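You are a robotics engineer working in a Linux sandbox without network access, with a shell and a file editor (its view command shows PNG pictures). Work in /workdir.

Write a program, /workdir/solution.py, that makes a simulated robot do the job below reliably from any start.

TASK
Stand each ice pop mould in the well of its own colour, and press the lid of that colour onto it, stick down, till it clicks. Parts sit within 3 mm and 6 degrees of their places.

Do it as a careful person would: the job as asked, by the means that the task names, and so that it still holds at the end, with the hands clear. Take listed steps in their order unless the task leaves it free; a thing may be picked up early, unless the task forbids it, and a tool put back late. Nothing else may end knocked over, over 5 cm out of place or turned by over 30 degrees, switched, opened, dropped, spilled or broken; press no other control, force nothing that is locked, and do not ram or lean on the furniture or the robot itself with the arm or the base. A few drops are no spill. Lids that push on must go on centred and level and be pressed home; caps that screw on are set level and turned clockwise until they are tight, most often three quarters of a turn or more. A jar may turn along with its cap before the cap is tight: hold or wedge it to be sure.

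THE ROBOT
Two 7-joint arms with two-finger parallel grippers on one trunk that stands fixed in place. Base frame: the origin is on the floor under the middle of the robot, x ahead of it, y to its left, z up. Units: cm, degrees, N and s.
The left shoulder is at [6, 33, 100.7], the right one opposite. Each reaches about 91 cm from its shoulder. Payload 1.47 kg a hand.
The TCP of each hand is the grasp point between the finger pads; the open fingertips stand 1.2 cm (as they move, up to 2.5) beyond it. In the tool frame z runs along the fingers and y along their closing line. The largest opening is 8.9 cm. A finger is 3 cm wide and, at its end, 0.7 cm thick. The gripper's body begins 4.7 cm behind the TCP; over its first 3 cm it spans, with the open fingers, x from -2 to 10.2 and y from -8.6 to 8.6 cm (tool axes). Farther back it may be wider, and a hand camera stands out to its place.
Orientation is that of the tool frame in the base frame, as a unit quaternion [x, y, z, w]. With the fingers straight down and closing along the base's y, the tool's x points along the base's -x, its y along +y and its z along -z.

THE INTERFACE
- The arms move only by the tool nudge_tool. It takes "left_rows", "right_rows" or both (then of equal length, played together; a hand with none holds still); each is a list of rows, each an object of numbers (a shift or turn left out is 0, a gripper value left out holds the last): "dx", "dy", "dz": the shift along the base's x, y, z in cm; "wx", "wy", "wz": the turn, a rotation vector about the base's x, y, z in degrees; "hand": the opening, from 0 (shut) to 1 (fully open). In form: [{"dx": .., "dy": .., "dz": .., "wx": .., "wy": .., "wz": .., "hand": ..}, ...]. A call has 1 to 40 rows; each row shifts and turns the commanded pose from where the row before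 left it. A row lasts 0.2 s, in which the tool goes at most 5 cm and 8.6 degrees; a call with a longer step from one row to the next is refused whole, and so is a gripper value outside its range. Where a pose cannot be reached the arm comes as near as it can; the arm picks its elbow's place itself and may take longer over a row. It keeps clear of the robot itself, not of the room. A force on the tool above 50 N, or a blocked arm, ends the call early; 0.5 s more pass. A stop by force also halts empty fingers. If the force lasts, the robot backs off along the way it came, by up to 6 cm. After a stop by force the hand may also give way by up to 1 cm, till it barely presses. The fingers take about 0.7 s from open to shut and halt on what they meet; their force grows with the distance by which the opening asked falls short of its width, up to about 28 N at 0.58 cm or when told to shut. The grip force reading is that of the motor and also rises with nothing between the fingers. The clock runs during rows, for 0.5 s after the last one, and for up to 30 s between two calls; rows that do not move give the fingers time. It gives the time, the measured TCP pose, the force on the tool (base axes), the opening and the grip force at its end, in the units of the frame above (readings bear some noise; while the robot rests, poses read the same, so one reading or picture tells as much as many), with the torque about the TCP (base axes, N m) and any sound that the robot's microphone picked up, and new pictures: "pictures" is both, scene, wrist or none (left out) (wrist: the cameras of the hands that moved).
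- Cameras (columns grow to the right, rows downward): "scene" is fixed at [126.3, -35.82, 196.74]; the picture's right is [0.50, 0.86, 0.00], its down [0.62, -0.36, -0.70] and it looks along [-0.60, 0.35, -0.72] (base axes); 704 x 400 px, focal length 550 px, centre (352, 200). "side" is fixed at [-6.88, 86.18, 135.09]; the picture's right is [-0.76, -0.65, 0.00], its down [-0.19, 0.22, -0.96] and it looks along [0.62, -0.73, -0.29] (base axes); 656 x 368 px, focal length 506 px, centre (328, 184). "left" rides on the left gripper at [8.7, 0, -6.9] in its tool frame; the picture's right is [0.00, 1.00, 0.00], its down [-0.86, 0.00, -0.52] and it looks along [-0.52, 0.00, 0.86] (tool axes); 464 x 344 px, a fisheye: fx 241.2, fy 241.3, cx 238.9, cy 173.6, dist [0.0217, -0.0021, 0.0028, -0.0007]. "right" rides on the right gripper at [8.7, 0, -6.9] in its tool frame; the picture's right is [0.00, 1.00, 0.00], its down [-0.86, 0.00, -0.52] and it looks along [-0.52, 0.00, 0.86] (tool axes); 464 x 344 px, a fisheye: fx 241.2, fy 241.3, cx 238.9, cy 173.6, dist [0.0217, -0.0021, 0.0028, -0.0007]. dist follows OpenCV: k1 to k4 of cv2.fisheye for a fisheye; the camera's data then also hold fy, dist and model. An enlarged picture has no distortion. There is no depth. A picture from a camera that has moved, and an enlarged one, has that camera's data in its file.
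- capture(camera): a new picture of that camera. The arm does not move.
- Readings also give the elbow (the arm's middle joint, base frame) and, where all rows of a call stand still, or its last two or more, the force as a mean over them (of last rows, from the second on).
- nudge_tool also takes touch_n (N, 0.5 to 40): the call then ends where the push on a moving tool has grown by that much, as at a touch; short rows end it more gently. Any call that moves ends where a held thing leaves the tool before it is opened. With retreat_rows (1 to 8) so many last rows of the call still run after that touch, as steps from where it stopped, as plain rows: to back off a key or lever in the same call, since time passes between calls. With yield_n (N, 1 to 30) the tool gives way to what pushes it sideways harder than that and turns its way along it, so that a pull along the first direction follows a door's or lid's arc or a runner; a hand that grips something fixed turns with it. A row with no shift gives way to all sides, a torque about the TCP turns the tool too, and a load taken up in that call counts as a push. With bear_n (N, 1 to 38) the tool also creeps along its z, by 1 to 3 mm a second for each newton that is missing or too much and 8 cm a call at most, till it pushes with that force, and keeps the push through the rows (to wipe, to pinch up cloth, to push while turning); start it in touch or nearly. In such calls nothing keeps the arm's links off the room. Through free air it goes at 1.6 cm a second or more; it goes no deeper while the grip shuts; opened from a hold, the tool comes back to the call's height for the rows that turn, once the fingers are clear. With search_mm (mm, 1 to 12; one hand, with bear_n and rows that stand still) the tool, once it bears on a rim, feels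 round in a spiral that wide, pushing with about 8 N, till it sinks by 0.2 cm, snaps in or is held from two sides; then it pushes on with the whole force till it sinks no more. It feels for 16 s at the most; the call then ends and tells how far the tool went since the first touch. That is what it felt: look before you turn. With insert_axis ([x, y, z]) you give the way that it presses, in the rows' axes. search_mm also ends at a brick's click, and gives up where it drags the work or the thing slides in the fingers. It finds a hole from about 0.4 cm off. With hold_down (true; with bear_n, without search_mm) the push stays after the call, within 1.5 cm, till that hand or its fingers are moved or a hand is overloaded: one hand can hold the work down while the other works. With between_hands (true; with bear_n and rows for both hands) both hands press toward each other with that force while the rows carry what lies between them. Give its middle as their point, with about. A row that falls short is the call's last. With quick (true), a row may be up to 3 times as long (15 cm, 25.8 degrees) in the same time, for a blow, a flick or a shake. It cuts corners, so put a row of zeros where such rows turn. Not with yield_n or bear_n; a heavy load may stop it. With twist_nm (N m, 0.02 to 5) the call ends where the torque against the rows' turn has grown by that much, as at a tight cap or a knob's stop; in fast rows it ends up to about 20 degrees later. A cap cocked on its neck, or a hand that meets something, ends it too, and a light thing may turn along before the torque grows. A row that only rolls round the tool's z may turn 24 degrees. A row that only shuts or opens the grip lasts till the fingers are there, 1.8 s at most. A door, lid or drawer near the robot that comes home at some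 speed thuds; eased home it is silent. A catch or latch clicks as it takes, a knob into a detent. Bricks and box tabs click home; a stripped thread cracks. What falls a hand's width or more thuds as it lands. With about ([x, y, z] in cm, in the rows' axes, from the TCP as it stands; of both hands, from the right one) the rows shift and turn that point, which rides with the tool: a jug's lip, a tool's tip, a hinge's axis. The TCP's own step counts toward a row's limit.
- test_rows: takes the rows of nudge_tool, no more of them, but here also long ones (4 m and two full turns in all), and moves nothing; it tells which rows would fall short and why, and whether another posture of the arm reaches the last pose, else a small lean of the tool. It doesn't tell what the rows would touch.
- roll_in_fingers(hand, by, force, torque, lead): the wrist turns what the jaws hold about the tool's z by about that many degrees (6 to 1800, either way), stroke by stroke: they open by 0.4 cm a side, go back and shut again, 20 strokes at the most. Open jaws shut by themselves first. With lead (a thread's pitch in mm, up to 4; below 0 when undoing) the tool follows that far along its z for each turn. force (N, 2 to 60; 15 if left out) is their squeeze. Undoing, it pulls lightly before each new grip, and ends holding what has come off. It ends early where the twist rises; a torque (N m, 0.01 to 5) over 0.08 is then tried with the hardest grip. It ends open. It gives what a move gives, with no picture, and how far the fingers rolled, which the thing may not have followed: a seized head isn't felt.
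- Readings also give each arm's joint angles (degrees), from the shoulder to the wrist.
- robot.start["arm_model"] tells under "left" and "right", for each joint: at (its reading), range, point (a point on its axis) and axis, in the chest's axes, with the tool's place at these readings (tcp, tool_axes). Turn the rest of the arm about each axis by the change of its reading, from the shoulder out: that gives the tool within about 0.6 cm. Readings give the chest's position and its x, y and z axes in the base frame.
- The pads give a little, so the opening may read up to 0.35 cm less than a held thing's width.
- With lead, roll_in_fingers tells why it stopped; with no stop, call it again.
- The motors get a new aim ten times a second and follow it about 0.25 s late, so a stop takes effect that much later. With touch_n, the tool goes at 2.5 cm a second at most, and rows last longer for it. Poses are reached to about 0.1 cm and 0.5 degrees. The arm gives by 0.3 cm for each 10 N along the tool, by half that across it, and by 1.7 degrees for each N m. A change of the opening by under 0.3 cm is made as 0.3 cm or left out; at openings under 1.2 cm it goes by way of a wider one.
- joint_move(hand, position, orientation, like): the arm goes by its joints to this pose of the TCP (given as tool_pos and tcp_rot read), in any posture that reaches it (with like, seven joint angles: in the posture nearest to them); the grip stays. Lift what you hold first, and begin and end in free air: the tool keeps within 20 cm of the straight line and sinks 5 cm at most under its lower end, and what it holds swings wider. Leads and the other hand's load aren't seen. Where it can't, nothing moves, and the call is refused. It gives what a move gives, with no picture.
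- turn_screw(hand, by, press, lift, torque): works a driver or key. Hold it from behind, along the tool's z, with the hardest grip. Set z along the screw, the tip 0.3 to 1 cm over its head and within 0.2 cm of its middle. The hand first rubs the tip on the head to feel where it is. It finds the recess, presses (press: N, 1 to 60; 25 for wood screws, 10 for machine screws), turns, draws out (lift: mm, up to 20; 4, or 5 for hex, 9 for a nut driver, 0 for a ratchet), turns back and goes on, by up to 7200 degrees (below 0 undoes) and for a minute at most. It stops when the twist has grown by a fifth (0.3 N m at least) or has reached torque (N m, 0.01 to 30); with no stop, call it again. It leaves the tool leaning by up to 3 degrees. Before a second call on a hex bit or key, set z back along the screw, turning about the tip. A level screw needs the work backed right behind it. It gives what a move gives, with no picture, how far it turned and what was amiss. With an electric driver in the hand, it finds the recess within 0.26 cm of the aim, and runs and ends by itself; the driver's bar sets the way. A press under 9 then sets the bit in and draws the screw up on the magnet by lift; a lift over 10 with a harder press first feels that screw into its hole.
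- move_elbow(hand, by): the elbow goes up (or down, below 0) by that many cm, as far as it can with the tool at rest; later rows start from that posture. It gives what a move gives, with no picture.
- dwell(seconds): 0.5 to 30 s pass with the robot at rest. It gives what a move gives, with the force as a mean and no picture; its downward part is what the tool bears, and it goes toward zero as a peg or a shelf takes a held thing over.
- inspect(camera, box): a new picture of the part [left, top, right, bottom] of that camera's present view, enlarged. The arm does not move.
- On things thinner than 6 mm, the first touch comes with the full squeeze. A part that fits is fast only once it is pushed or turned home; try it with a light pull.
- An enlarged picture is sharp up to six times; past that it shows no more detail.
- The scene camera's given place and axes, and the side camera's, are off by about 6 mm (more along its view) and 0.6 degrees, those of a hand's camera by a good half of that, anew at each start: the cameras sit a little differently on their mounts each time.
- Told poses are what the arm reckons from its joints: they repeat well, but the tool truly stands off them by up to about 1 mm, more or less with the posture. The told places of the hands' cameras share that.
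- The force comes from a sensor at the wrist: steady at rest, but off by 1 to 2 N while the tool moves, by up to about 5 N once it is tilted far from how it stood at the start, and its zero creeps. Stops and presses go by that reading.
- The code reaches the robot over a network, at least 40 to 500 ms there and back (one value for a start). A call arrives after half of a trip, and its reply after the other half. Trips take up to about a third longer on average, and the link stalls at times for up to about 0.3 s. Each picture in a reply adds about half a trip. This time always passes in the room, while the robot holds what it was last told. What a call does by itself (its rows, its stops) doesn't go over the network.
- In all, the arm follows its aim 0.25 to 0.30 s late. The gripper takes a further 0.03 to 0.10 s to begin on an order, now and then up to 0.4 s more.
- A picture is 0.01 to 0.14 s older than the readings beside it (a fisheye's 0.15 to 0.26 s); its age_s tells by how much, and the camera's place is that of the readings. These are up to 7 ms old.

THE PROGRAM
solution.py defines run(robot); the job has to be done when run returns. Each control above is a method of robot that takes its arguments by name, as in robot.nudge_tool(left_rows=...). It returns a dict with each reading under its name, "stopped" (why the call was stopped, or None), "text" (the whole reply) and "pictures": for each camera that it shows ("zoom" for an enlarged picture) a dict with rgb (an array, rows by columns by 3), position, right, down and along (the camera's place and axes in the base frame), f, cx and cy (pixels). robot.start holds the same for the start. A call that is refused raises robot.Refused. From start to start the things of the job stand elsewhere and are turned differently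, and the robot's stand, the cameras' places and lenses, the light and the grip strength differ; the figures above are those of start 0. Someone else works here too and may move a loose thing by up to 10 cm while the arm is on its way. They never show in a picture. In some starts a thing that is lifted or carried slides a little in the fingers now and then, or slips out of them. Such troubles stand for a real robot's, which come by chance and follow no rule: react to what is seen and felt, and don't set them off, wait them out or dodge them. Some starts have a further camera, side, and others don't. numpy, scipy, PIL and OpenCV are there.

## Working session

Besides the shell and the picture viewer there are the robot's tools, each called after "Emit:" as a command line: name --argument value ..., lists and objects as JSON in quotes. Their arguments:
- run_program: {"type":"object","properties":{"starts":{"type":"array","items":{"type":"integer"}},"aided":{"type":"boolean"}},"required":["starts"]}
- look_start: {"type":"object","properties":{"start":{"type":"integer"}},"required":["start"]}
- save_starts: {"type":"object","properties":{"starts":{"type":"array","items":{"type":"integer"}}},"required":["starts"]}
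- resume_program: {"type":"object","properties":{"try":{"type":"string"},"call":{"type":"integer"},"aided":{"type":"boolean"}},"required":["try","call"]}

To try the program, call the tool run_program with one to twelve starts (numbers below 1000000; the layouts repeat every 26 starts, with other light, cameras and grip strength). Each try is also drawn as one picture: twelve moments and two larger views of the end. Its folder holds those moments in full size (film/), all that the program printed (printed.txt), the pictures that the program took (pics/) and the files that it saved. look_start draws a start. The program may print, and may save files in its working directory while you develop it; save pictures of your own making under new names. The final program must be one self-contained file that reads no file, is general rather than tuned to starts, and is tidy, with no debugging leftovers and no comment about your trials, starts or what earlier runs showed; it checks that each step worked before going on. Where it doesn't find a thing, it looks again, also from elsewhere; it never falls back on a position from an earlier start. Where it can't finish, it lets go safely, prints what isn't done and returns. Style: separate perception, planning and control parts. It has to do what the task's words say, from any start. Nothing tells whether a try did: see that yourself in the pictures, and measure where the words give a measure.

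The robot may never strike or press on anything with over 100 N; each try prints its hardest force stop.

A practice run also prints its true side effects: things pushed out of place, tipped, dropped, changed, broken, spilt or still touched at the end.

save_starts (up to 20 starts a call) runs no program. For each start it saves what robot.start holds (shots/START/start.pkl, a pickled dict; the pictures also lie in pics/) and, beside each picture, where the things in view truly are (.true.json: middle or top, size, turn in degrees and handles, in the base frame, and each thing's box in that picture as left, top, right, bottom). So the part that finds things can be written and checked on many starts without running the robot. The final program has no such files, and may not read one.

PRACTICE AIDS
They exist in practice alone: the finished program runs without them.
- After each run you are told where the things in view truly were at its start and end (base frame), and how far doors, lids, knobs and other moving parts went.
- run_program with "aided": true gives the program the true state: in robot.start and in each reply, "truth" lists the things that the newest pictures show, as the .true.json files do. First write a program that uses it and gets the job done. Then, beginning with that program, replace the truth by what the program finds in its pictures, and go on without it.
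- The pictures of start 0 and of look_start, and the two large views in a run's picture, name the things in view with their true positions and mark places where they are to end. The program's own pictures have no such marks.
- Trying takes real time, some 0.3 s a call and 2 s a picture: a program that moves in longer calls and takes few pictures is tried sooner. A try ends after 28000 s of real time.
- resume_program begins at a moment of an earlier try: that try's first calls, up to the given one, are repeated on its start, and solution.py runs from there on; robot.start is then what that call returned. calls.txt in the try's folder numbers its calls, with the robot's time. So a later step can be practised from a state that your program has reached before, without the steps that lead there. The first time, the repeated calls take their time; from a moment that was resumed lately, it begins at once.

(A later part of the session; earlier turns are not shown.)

View /workdir/tmp/m.png

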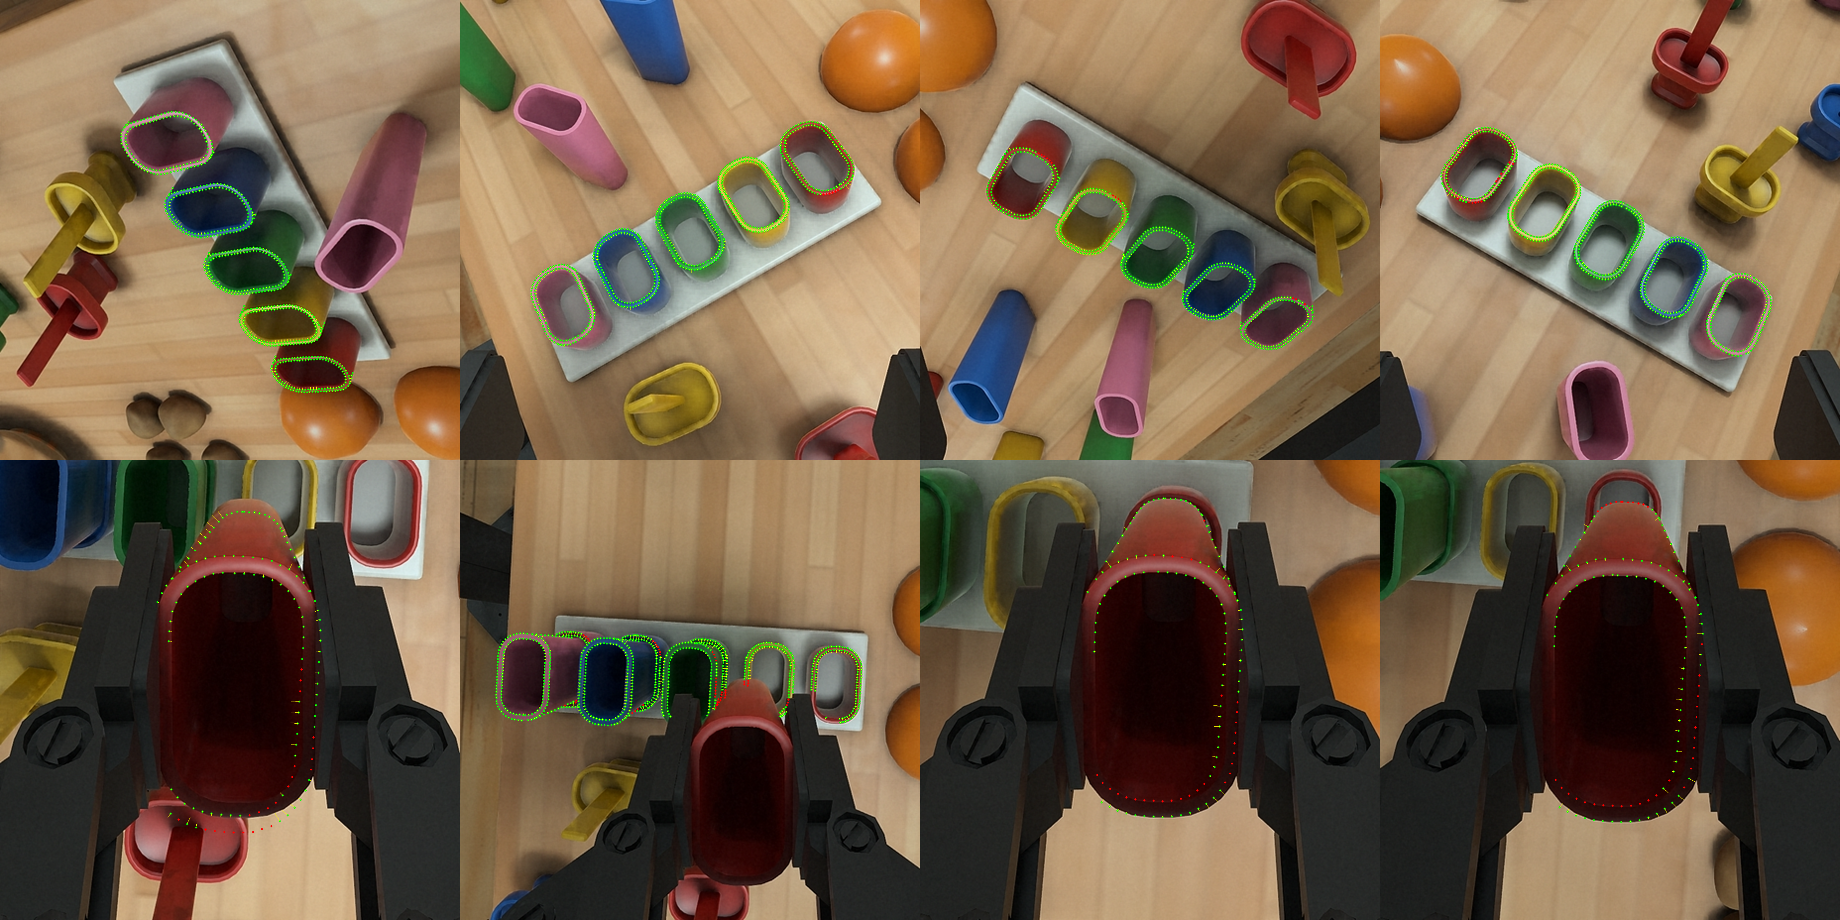

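```bash
cd /workdir && ls && wc -l src/*.py
```

```text
__pycache__
bak
dev
pics
runs
shots
solution.py
src
start0
tmp
   259 src/a_geometry.py
   220 src/b_views.py
   155 src/c_fit.py
   255 src/d_scene.py
    82 src/e_arm.py
    90 src/f_room.py
   439 src/g_plan.py
   166 src/h_hand.py
   394 src/i_job.py
  2060 total
```

```bash
cd /workdir && cat src/a_geometry.py src/g_plan.py
```

```text
"""Stand five ice pop moulds in their wells and press their lids on.

The lids stand on their handles, so each is taken by its stick with one hand and
passed to the other, which holds the handle and brings it stick down.

Units are cm, degrees and N. Poses are 4 x 4 matrices in the robot's base frame.
"""
import contextlib
import copy
import itertools
import re
import time
from collections import Counter, namedtuple

import cv2
import numpy as np
from scipy.spatial.transform import Rotation


# =============================================================================
# Geometry
# =============================================================================

def shift(x=0.0, y=0.0, z=0.0):
    pose = np.eye(4)
    pose[:3, 3] = x, y, z
    return pose


def turn(x=0.0, y=0.0, z=0.0):
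    """Pose turned by a rotation vector."""
    pose = np.eye(4)
    pose[:3, :3] = cv2.Rodrigues(np.radians([x, y, z]))[0]
    return pose


def nudged(pose, step):
    """The pose shifted by step[:3] and turned by step[3:], in its own axes."""
    return pose @ shift(*step[:3]) @ turn(*step[3:])


def inverse(pose):
    result = np.eye(4)
    result[:3, :3] = pose[:3, :3].T
    result[:3, 3] = -pose[:3, :3].T @ pose[:3, 3]
    return result


def apply(pose, points):
    return np.asarray(points, float) @ pose[:3, :3].T + pose[:3, 3]


def step_between(start, end):
    """Shift and rotation vector from one pose to another, in the base's axes."""
    rotation = Rotation.from_matrix(end[:3, :3] @ start[:3, :3].T)
    return np.r_[end[:3, 3] - start[:3, 3], rotation.as_rotvec(degrees=True)]


def stepped(pose, step):
    """The pose shifted by step[:3] and turned by step[3:], in the base's axes."""
    result = turn(*step[3:]) @ pose
    result[:3, 3] = pose[:3, 3] + step[:3]
    return result


def gap_between(start, end):
    """Distance and angle between two poses."""
    step = step_between(start, end)
    return np.linalg.norm(step[:3]), np.linalg.norm(step[3:])


def heading(pose):
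    return np.degrees(np.arctan2(pose[1, 0], pose[0, 0]))


def wrapped(angle, period=360.0):
    return (angle + period / 2) % period - period / 2


def unit(vectors):
    return vectors / np.maximum(np.linalg.norm(vectors, axis=-1, keepdims=True), 1e-9)


class Solid:
    """Convex body between two rounded rectangles (half length, half width, radius, z).

    `mouth` is the outline of an opening in its upper face.
    """
    ANGLES = np.concatenate([np.linspace(0, 90, 7) + 90 * k for k in range(4)])
    COUNT = len(ANGLES)

    def __init__(self, lower, upper, mouth=None):
        self.lower, self.upper = self.ring(*lower), self.ring(*upper)
        self.mouth = None if mouth is None else self.ring(*mouth, upper[3])
        self.corners = np.r_[self.lower, self.upper]
        self.centre = self.corners.mean(0)
        self.radius = np.linalg.norm(self.corners - self.centre, axis=1).max()
        around = np.roll(self.lower + self.upper, -1, 0) - self.lower - self.upper
        sides = unit(np.cross(around, self.upper - self.lower))
        self.normals = np.r_[sides, [[0, 0, -1], [0, 0, 1]]]
        self.offsets = np.r_[(sides * self.lower).sum(1), -lower[3], upper[3]]

    @classmethod
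    def ring(cls, length, width, radius, z):
        angles = np.radians(cls.ANGLES)
        x = np.repeat([1, -1, -1, 1], cls.COUNT // 4) * (length - radius)
        y = np.repeat([1, 1, -1, -1], cls.COUNT // 4) * (width - radius)
        return np.c_[x + radius * np.cos(angles), y + radius * np.sin(angles), np.full(cls.COUNT, z)]

    def hides(self, points, eye, margin=0.0):
        """Whether the body, grown by the margin, stands between the points and the eye."""
        outside = points @ self.normals.T - self.offsets - margin
        rate = (eye - points) @ self.normals.T
        crossing = -outside / np.where(np.abs(rate) < 1e-9, 1e-9, rate)
        enters = np.where(rate < 0, crossing, -np.inf).max(1)
        leaves = np.where(rate >= 0, crossing, np.inf).min(1)
        return np.maximum(enters, 0.002) < np.minimum(leaves, 1.0)

    def edges(self, eye):
        """Segments (start, end, kind) that show from the eye."""
        facing = self.normals @ eye > self.offsets
        sides, bottom, top = facing[:-2], facing[-2], facing[-1]
        lower_next, upper_next = np.roll(self.lower, -1, 0), np.roll(self.upper, -1, 0)
        groups = [(self.lower, lower_next, sides != bottom, OUTLINE),
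                  (self.upper, upper_next, sides != top, OUTLINE),
                  (lower_next, upper_next, sides != np.roll(sides, -1), OUTLINE)]
        if self.mouth is not None and top:
            groups += [(self.upper, upper_next, sides, RIM),
                       (self.mouth, np.roll(self.mouth, -1, 0), np.ones_like(sides), MOUTH)]
        if bottom:
            groups.append((self.lower, lower_next, sides, CREASE))
        return (np.concatenate([start[shown] for start, _, shown, _ in groups]),
                np.concatenate([end[shown] for _, end, shown, _ in groups]),
                np.concatenate([np.full(shown.sum(), kind) for _, _, shown, kind in groups]))


# Kinds of edges: against the background, outer and inner edge of a rim, between two faces.
OUTLINE, RIM, MOUTH, CREASE = range(4)


def prism(length, width, radius, bottom, top, mouth=None):
    return Solid((length, width, radius, bottom), (length, width, radius, top), mouth)


# =============================================================================
# The parts. Each has x along its length and z from its closed to its open end.
# =============================================================================

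COLOURS = ("pink", "blue", "green", "yellow", "red")  # as the wells follow each other
TABLE_HEIGHT = 90.0
PLATE_HEIGHT, WELL_HEIGHT, WELL_PITCH = 1.03, 4.16, 4.4
MOULD_HEIGHT = 8.43
HANDLE_WIDTH, STICK_WIDTH, CAP_BACK, CAP_LIP, LID_HEIGHT = 2.18, 0.44, 3.17, 4.2, 9.68
LID_TOUCH, LID_HOME = 3.7, 3.52  # the mould's rim along the lid's z, loosely on and clicked home

SHAPES = {
    "well": [prism(2.49, 1.6, 1.4, PLATE_HEIGHT, WELL_HEIGHT, (2.245, 1.355, 1.16))],
    "mould": [Solid((2.0, 1.1, 0.89, 0.0), (2.295, 1.39, 1.19, MOULD_HEIGHT), (2.01, 1.11, 0.91))],
    "lid": [prism(2.645, 1.745, 1.56, CAP_BACK, CAP_LIP, (2.445, 1.55, 1.37)),
            prism(0.69, STICK_WIDTH / 2, 0.19, LID_HOME, LID_HEIGHT),
            prism(1.6, 0.79, 0.69, 0.4, CAP_BACK),
            prism(1.895, HANDLE_WIDTH / 2, 0.98, 0.0, 0.4)],
}


class Piece:
    """A coloured part at a pose within a body; a body is a list of pieces."""

    def __init__(self, kind, colour, pose=np.eye(4)):
        self.kind, self.colour, self.pose = kind, colour, pose
        self.solids, self.part = SHAPES[kind], (kind, colour)

    def moved(self, pose):
        return Piece(self.kind, self.colour, pose @ self.pose)

    def reversed(self):
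        """The piece turned end for end."""
        length = max(solid.upper[0, 2] for solid in self.solids)
        return Piece(self.kind, self.colour, self.pose @ shift(z=length) @ turn(x=180))

    def upright(self):
        """Whether the piece stands on one of its ends."""
        return abs(self.pose[2, 2]) > 0.9

    def corners(self):
        return apply(self.pose, np.concatenate([solid.corners for solid in self.solids]))

    def middle(self):
        corners = self.corners()
        return (corners.min(0) + corners.max(0)) / 2


def placed(body, pose):
    return [piece.moved(pose) for piece in body]


def solids_of(pieces):
    return [(solid, piece.pose) for piece in pieces for solid in piece.solids]


def well_pose(colour):
    """Pose of a well in the rack's frame."""
    return shift(y=(COLOURS.index(colour) - 2) * WELL_PITCH)


def resting(kind, tilt, spin=0.0):
    """Pose of a part, tipped over by the tilt, that rests on z = 0 with its middle over the origin."""
    piece = Piece(kind, None, turn(x=tilt) @ turn(z=spin))
    return shift(*-piece.middle()[:2], -piece.corners()[:, 2].min()) @ piece.pose


WELLS = [Piece("well", colour, well_pose(colour)) for colour in COLOURS]
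PLATE = prism(3.6, 11.6, 0.3, 0.0, PLATE_HEIGHT)
PARTS = list(itertools.product(("mould", "lid"), COLOURS))
# How the parts come to rest on the table; standing is the first.
RESTS = {"mould": [resting("mould", *way) for way in ((0,), (88,), (88, 90), (180,))],
         "lid": [resting("lid", *way) for way in ((0,), (78,), (105,), (77, 90), (110, 90))]}


# =============================================================================
# The hand, in the tool's frame
# =============================================================================

HANDS = ("left", "right")
FULL_OPENING = 8.9
CAMERA = shift(8.7, 0, -6.93) @ turn(y=-31.17) @ turn(z=90)
FINGER_BOXES = 4  # so many of the hand's boxes are the fingers


def finger_reach(opening):
    """How far the fingertips stand beyond the TCP."""
    return 2.45 - 0.09 * (opening / 2 - 0.7) ** 2


def hand_boxes(opening):
    """Boxes (lower corner, upper corner) that hold the hand."""
    y, tip = opening / 2, finger_reach(opening)
    one_side = [((-1.5, y, tip - 4.45), (1.5, y + 0.7, tip)),
                ((-0.8, y, tip - 6.7), (0.8, y + 1.35, tip - 0.35)),
                ((-1.3, y + 0.3, -6.0), (1.3, y + 2.7, tip - 3.7)),
                ((-1.0, y + 2.7, -8.0), (1.0, min(y + 4.75, 8.6), tip - 4.6))]
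    boxes = []
    for low, high in one_side:
        boxes += [(low, high), ((low[0], -high[1], low[2]), (high[0], -low[1], high[2]))]
    return np.array(boxes + [((-2.2, -5.1, -8.0), (2.2, 5.1, -4.7)),     # palm
                             ((-3.9, -5.1, -15.0), (3.9, 5.1, -8.0)),    # body
                             ((-6.0, -1.8, -13.0), (-3.0, 1.8, -7.5)),   # box on its back
                             ((3.5, -0.6, -12.0), (8.0, 0.6, -8.0)),     # camera stalk
                             ((7.2, -1.5, -9.7), (11.2, 1.5, -5.7)),     # camera
                             ((-5.0, -5.0, -30.0), (5.0, 5.0, -15.0))])  # wrist


def hand_screens(tool, opening):
    """The fingers, their links and the palm as (solid, pose), to tell what they hide."""
    screens = []
    for low, high in hand_boxes(opening)[:2 * FINGER_BOXES + 1]:
        (x, y, _), (length, width, _) = (low + high) / 2, (high - low) / 2
        screens.append((prism(length, width, 0.05, low[2], high[2]), tool @ shift(x, y)))
    return screens


# =============================================================================
# Planning: grasps and the ways of the hands
# =============================================================================

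Grasp = namedtuple("Grasp", "cost pose width")  # the tool's pose in the part's frame
# A hand comes to the gate, where it looks, goes on to `above` and straight down to the work.
# From the height `near` over the work on it may touch something.
Visit = namedtuple("Visit", "cost posture gate above work near")
Handover = namedtuple("Handover", "cost posture gate taker_posture taker_gate grasp")
Fetch = namedtuple("Fetch", "cost hand grasp visit")
Drag = namedtuple("Drag", "hand grasp visit way")
Step = namedtuple("Step", "part plan relay")  # with `relay` the part's way has a stop on the table

PICK_PLAY, RELEASE_PLAY = 2.0, 0.55  # by how much the fingers are wider than the part
HANDOVER_BACK = 7.0                  # how far off the part the taker waits and looks, and the giver draws back
EXPOSURE_COST = 0.2                  # for each cm that a load is carried too near the table's edge
DRAG_LIFT = 8.0                      # by how much the hand rises after it has dragged a part
DRAG_POINTS = {"mould": 4.2, "lid": 0.9}  # where along its z a fallen part bears the fingertips best


def grasp_family(cost, widths, tilts, height, depth=None):
    """Grasps across a part's sides and ends (widths), the tool tilted from the part's z.

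    `height(reach)` is the TCP's place along z, given how far the fingertips reach along it.
    With `depth` the fingertips end that far beyond the part's axis, for a part that lies.
    """
    for spin, tilt in itertools.product(range(0, 360, 90), {sign * tilt for tilt in tilts for sign in (1, -1)}):
        across_ends = spin % 180 > 0
        sine, cosine = np.sin(np.radians(tilt)), np.cos(np.radians(tilt))
        if widths[across_ends] is None or tilt == -180:
            continue
        offset = 0.0 if depth is None else np.sign(sine) * (depth - 2.45 * abs(sine) - 1.5 * abs(cosine))
        pose = turn(z=spin) @ shift(offset, 0, height(2.45 * abs(cosine) + 1.5 * abs(sine))) @ turn(y=tilt)
        yield Grasp(cost + 0.5 * across_ends + (2 * sine ** 2 if depth is None else 0.0), pose, widths[across_ends])


LEANS = np.array([0, 15, 28, 40])
# The grasps that suit the rack: a mould by its open end, a lid by its handle.
SEAT_GRASPS = {"mould": [*grasp_family(0.0, (2.76, 4.56), 180 - LEANS, lambda reach: MOULD_HEIGHT - 0.2)],
               "lid": [*grasp_family(0.0, (HANDLE_WIDTH, None), LEANS, lambda reach: CAP_BACK - 0.2 - reach),
                       *grasp_family(0.8, (None, 3.79), LEANS, lambda reach: CAP_BACK - 0.2 - reach)]}
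# Those, the grasps by the other end, and the grasps for a part that has fallen over.
GRASPS = {
    "mould": [*SEAT_GRASPS["mould"],
              *grasp_family(1.0, (2.3, 4.1), LEANS, lambda reach: 0.4),
              *grasp_family(0.5, (None, 4.25), (70, 90, 110), lambda reach: 3.2, depth=0.9),
              *grasp_family(1.0, (2.42, None), (70, 90, 110), lambda reach: 3.2, depth=1.7),
              *grasp_family(5.0, (2.7, 4.45), (135, 125), lambda reach: 7.3, depth=1.0)],
    "lid": [*SEAT_GRASPS["lid"],
            *grasp_family(0.0, (STICK_WIDTH, None), 180 - LEANS, lambda reach: LID_HEIGHT - 1.05),
            *grasp_family(1.0, (3.48, 5.27), (70, 90, 110), lambda reach: CAP_LIP - 0.3, depth=1.3),
            *grasp_family(1.0, (STICK_WIDTH, 1.38), (70, 100, 130), lambda reach: LID_HEIGHT - 1.6, depth=1.4),
            *grasp_family(2.0, (None, 1.38), (75,), lambda reach: LID_HEIGHT - 2.6, depth=0.7)],
}


def fingertip_holds(piece):
    """Poses of the shut fingers on the back of a fallen piece, as grasps of no width."""
    surface = apply(piece.pose, SURFACES[piece.kind])
    x, y, _ = apply(piece.pose, [0, 0, DRAG_POINTS[piece.kind]])
    back = shift(x, y, surface[np.linalg.norm(surface[:, :2] - [x, y], axis=1) < 1.0, 2].max())
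    leans = [(0, 15), (0, -15)] + [(ahead, 0) for ahead in np.union1d(LEANS, -LEANS)]
    for spin, (ahead, aside) in itertools.product(range(0, 360, 30), leans):
        edge = shift(1.5 * np.sign(ahead), 0.7 * np.sign(aside), -finger_reach(0.0))
        tool = back @ turn(z=spin) @ turn(y=180 + ahead) @ turn(x=-aside) @ edge
        yield Grasp(abs(ahead + aside) / 40, inverse(piece.pose) @ tool, 0.0)


def is_first(grasp):
    """True for one of each two grasps that differ only by half a turn of the part."""
    return grasp.pose[:2, 1].sum() > 0


def cheapest(plans):
    return min((plan for plan in plans if plan is not None), key=lambda plan: plan.cost, default=None)
< truncated lines 337-461 >
...    """
        ways, nears, fingers = [], [], corners_of(hand_boxes(opening))
        for work in works:
            if work[2, 2] > -0.5 or not hand.arm.may_reach(work):
                continue
            part, tips = load.moved(work).corners()[:, 2], apply(work, fingers)[:, 2].min()
            free = max(part.max() - tips, socket - part.min()) + 1.0
            full = max(around.ceiling(work) + 2.0 - min(part.min(), tips), free)
            inward, safe = unit(hand.arm.shoulder[:2] - work[:2, 3]), self.scene.to_safety(load.moved(work).middle())
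            pulls = [6 * inward, 11 * inward] + [safe] * int(np.linalg.norm(safe) > 2)
            for pull, rise in [((0, 0), full), *itertools.product(pulls, (free, (free + full) / 2, full))]:
                ways.append((shift(*pull, full) @ work, shift(z=rise) @ work, work))
                nears.append(free)
        if not ways:
            return None
        postures, strains = hand.arm.solve(ways)
        postures, ways = postures.reshape(-1, 3, 7), np.array(ways)
        costs = (strains.reshape(-1, 3) @ [0.4, 0.4, 0.7] + np.abs(postures[:, 0] - hand.joints).max(1) / 600
                 + 0.03 * np.linalg.norm(ways[:, 0, :3, 3] - ways[:, 1, :3, 3], axis=1)
                 + self.scene.exposure(ways[:, 0], load) * EXPOSURE_COST + self.doubts(ways[:, 0]) + self.doubts(ways[:, 2]))
        costs[np.abs(postures - postures[:, :1]).max((1, 2)) > 70] = np.inf
        best = None
        for k in np.argsort(costs):
            if costs[k] >= (np.inf if best is None else best.cost):
                break
            gate, above, work = ways[k]
            down, across = between(above, work), between(gate, above)
            brush = 0.0 if socket else 1.2  # a part on the table may lie against another
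            tight = min(around.hand_clearance(down, opening), around.load_clearance(down, load) + brush)
            wide = around.passage(across, opening, load)
            if tight > (-0.15 if socket else 0.15) and wide > 0.7:
                cost = (costs[k] + 0.6 * max(1.0 - tight, 0) + 0.5 * max(1.8 - wide, 0)
                        + 0.3 * around.intrusion(ways[k], opening, load))
                if sight is not None:
                    cost += 3 * self.unseen(sight, gate, opening, load if socket else None)
                best = cheapest([best, Visit(cost, postures[k, 0], gate, above, work, nears[k])])
        return best

    def unseen(self, piece, tool, opening, load):
        """The share of the piece's rim that the camera can't see from the tool pose."""
        rim, camera = apply(piece.pose, piece.solids[0].upper), tool @ CAMERA
        pieces = self.scene.pieces(but=[piece.part]) + ([] if load is None else [load.moved(tool)])
        covered = hidden(rim, camera[:3, 3], hand_screens(tool, opening) + solids_of(pieces), 0.2)
        return (covered | (unit(rim - camera[:3, 3]) @ camera[:3, 2] < 0.8)).mean()

    def seat_visit(self, hand, load, width):
        """A visit that brings the load to its place."""
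        seat = self.scene.seat(load.part)
        works = [seat.pose @ turn(z=spin) @ inverse(load.pose) for spin in (0, 180)]
        around = Obstacles(self.scene, but=[load.part, ("well", load.colour), ("mould", load.colour), ("rack", None)])
        if load.kind == "mould":
            return self.visit(hand, works, load, width + RELEASE_PLAY, around, self.scene.table + WELL_HEIGHT)
        mould = self.scene.seat(("mould", load.colour))
        return self.visit(hand, works, load, width + RELEASE_PLAY, around, mould.corners()[:, 2].max(), mould)

    def free_spots(self, part, room):
        """Places on the table with that much room around them, those safe and handy for both arms first."""
        outline = self.scene.zone[:, 0]
        grid = np.mgrid[outline[:, 0].min():outline[:, 0].max():2, outline[:, 1].min():outline[:, 1].max():2]
        points, spots = Obstacles(self.scene, but=[part]).points[:, :2], []
        grid = grid.reshape(2, -1).T
        costs = np.hypot(grid[:, 0], np.abs(grid[:, 1]) + 30) + 1.5 * np.linalg.norm(self.scene.to_safety(grid), axis=1)
        for spot in grid[np.argsort(costs)]:
            if (self.scene.within_zone(spot) > room / 2 and np.linalg.norm(points - spot, axis=1).min() > room
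                    and all(np.linalg.norm(spot - taken) > 5 for taken in spots)):
                spots.append(spot)
        return spots

    def rest_visits(self, hand, load, width):
        """Visits that put the load down on a free spot, standing if it can be."""
        around = Obstacles(self.scene, but=[load.part])
        for rest, room in zip(RESTS[load.kind], (4.5, 6.5, 6.5)):
            for spot in self.free_spots(load.part, room)[:4]:
                bases = [shift(*spot, self.scene.table) @ turn(z=angle) @ rest for angle in range(0, 360, 30)]
                visits = [self.visit(hand, [base @ turn(z=spin) @ inverse(load.pose) for spin in (0, 180)],
                                     load, width + PICK_PLAY, around) for base in bases]
                yield from sorted(filter(None, visits), key=lambda visit: visit.cost)[:4]

    def release_visit(self, hand):
        """A visit on which the hand is rid of its load, however that sits in the fingers, or None."""
        load, opening = hand.load, hand.opening + PICK_PLAY
        height = self.scene.table + max(load.corners()[:, 2].max(), finger_reach(hand.opening) + 0.5)
        visits = (self.visit(hand, [shift(*spot, height) @ turn(z=angle) @ turn(y=180) for angle in range(0, 360, 30)],
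                             load, opening, Obstacles(self.scene))
                  for room in (7.0, 5.0, 3.0) for spot in self.free_spots(load.part, room))
        return next(filter(None, itertools.chain(self.rest_visits(hand, load, hand.opening), visits)), None)

    def way_from_edge(self, hand):
        """Poses that keep a mould just picked up low till it is clear of the table's edge, or None."""
        if hand.load.kind != "mould" or self.scene.exposure(hand.pose, hand.load) < 2:
            return None
        around, piece, low = Obstacles(self.scene), hand.carried()[0], shift(z=1.8) @ hand.pose
        spots = [spot for spot in self.free_spots(piece.part, 4.5) if not self.scene.to_safety(spot).any()]
        for way in sorted((spot - piece.middle()[:2] for spot in spots), key=np.linalg.norm):
            clear = shift(*way) @ low
            high = shift(z=around.ceiling(clear) + 0.2 - piece.corners()[:, 2].min()) @ clear
            tools = between(low, clear) + between(clear, high)
            if around.headroom(tools, hand.opening, hand.load) > 1.2 and np.isfinite(hand.arm.solve(tools[::3])[1]).all():
                return [low, clear, high]
        return None

    # ---- from hand to hand ----

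    def handover(self, giver, load, width, grasp):
        """Where the giver should hold the part for the other hand to take it with the grasp."""
        taker, opening = self.other(giver), grasp.width + PICK_PLAY
        give, back = inverse(load.pose), shift(z=-HANDOVER_BACK)
        giver_points = np.concatenate([hand_points(tool, width + PICK_PLAY) for tool in (give, give @ back)])
        takes = [take for take in (grasp.pose, turn(z=180) @ grasp.pose)
                 if min(distance_to_points(hand_boxes(opening), take, giver_points),
                        distance_to_points(hand_boxes(opening), take @ back, giver_points) - 1.0) > 0.6]
        if not takes:
            return None
        front = self.scene.zone[:, 0, 0].min()
        axis = 90 * np.sign(grasp.pose[2, 2] * taker.arm.shoulder[1])  # the taker's end points its way
        offers = np.array([shift(ahead, 0, self.scene.table + rise) @ turn(z=swing) @ turn(x=axis + tip) @ turn(z=roll)
                           for ahead, rise in ((front + 10, 22), (front + 10, 26), (front + 3, 23))
                           for swing in (-25, 0, 25) for tip in (-25, 0, 25) for roll in range(0, 360, 45)])

        def ways(hand, tool):
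            """For each offer the tool's poses at the part and off it, their postures and the strain."""
            poses = np.stack([offers @ tool, offers @ tool @ back], 1)
            postures, strains = hand.arm.solve(poses)
            return poses, postures.reshape(-1, 2, 7), strains.reshape(-1, 2).max(1)

        gives, postures, strains = ways(giver, give)
        obstacles, best = Obstacles(self.scene, but=[load.part]), None
        for take in takes:
            poses, waits, taker_strains = ways(taker, take)
            turns = np.abs(postures[:, 0] - giver.joints).sum(1) + np.abs(waits[:, 1] - taker.arm.parked[1]).sum(1)
            costs = (strains + taker_strains + turns / 900 + self.doubts(gives[:, 0])
                     + 0.08 * (offers[:, 2, 3] - offers[:, 2, 3].min()) + self.scene.exposure(gives[:, 0], load) * EXPOSURE_COST)
            for k in np.argsort(costs):
                if costs[k] >= (np.inf if best is None else best.cost):
                    break
                if min(obstacles.headroom(gives[k], width + PICK_PLAY, load), obstacles.headroom(poses[k], opening)) > 2.5:
                    best = Handover(costs[k], postures[k, 0], gives[k, 0], waits[k, 1], poses[k, 1], grasp._replace(pose=take))
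        return best

    # ---- whole ways of a part ----

    def seat_grasps(self, hand, part):
        """The grasps with which the hand could seat the part, each with the whole cost, best first."""
        visits = [(grasp, self.seat_visit(hand, load_of(part, grasp), grasp.width))
                  for grasp in filter(is_first, SEAT_GRASPS[part[0]])]
        return sorted((grasp._replace(cost=grasp.cost + visit.cost) for grasp, visit in visits if visit),
                      key=lambda grasp: grasp.cost)

    def onward(self, hand, load, width, relays, takers):
        """The next step for a held part on a way with that many stops on the table, or None.

        `takers` holds for each hand its grasps for seating the part.
        """
        if relays:
            return next((visit for visit in self.rest_visits(hand, load, width)
                         if self.fetch(load.moved(visit.work), relays - 1, takers, tries=1)), None)
        plan = self.seat_visit(hand, load, width)
        for grasp in takers[self.other(hand)][:4]:
            if plan is None:
                plan = self.handover(hand, load, width, grasp)
                plan = plan and plan._replace(cost=plan.cost + grasp.cost)
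        return plan

    def pass_on(self, hand, relays, takers):
        """A handover after which the held part has a way with that many stops on the table, or None."""
        for grasp in GRASPS[hand.load.kind]:
            if abs(grasp.pose[2, 2]) > 0.99 and is_first(grasp):
                plan = self.handover(hand, hand.load, hand.opening, grasp)
                if plan and self.onward(self.other(hand), load_of(hand.load.part, plan.grasp), grasp.width, relays, takers):
                    return plan
        return None

    def picks(self, piece, grasps, play=PICK_PLAY):
        """The ways in which a hand can come to the piece with one of the grasps."""
        around = Obstacles(self.scene, but=[piece.part])
        for hand, grasp in itertools.product(self.hands, grasps):
            visit = self.visit(hand, [piece.pose @ grasp.pose], load_of(piece.part, grasp),
                               grasp.width + play, around, sight=piece)
            if visit is not None:
                yield Fetch(grasp.cost + visit.cost, hand, grasp, visit)

    def fetch(self, piece, relays, takers, tries):
        """The best of so many picks that get the piece on a way with that many stops, or None."""
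        if not relays and not any(takers.values()):
            return None
        plans = []
        for pick in sorted(self.picks(piece, GRASPS[piece.kind]), key=lambda pick: pick.cost):
            step = self.onward(pick.hand, load_of(piece.part, pick.grasp), pick.grasp.width, relays, takers)
            plans += [pick._replace(cost=pick.cost + step.cost)] if step else []
            if len(plans) == tries:
                break
        return cheapest(plans)

    def drag_ways(self, piece, around):
        """Shifts that take a fallen piece over free table, the best first: short, and to a roomy, safe spot."""
        bounds, options = BOUNDS[piece.kind], []
        least = min(distance_to_points(bounds, piece.pose, around.points), 0) - 0.3
        outside = min(self.scene.within_zone(piece.middle()), 2)
        for angle, length in itertools.product(np.radians(range(0, 360, 20)), (4, 7, 11, 16, 22)):
            way = length * np.array([np.cos(angle), np.sin(angle)])
            moved = piece.moved(shift(*way))
            inside = min(self.scene.within_zone(moved.middle()), 2)
            if inside >= outside and all(distance_to_points(bounds, pose, around.points) > least
                                         for pose in between(piece.pose, moved.pose, 1.0)):
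                room = distance_to_points(bounds, moved.pose, around.points, limit=6.0)
                options.append((0.15 * length - room - 0.3 * inside + 0.3 * self.scene.exposure(np.eye(4), moved), way))
        return [way for _, way in sorted(options, key=lambda option: option[0])]

    def make_room(self, part):
        """A step that draws a fallen part, with shut fingertips on its back, to where it can be picked up; or None."""
        piece = self.scene.loose[part]
        if piece.upright():
            return None
        around = Obstacles(self.scene, but=[part])
        touches = sorted(self.picks(piece, fingertip_holds(piece), play=0.0), key=lambda touch: touch.cost)[:16]
        for way in self.drag_ways(piece, around)[:20]:
            for _, hand, grasp, visit in touches:
                end = shift(*way) @ visit.work
                if (around.hand_clearance(between(visit.work, end), 0.0) > 0.15
                        and np.isfinite(hand.arm.solve([end, shift(z=DRAG_LIFT) @ end])[1]).all()):
                    if any(self.picks(piece.moved(shift(*way)), GRASPS[piece.kind])):
                        return Step(part, Drag(hand, grasp, visit, way), True)
                    break
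        return None

    def next_step(self, parts):
        """The next step for the first of the parts that needs the fewest stops; None if none has a way."""
        holder = next((hand for hand in self.hands if hand.load is not None), None)
        for relays, part in itertools.product(range(3), parts):
            takers = {hand: self.seat_grasps(hand, part) for hand in self.hands}
            if holder is None:
                plan = self.fetch(self.scene.loose[part], relays, takers, tries=1 if relays else 8)
            else:
                plan = (self.onward(holder, holder.load, holder.opening, relays, takers)
                        or self.pass_on(holder, relays, takers))
            if plan is not None:
                return Step(part, plan, relays > 0)
        return None
```

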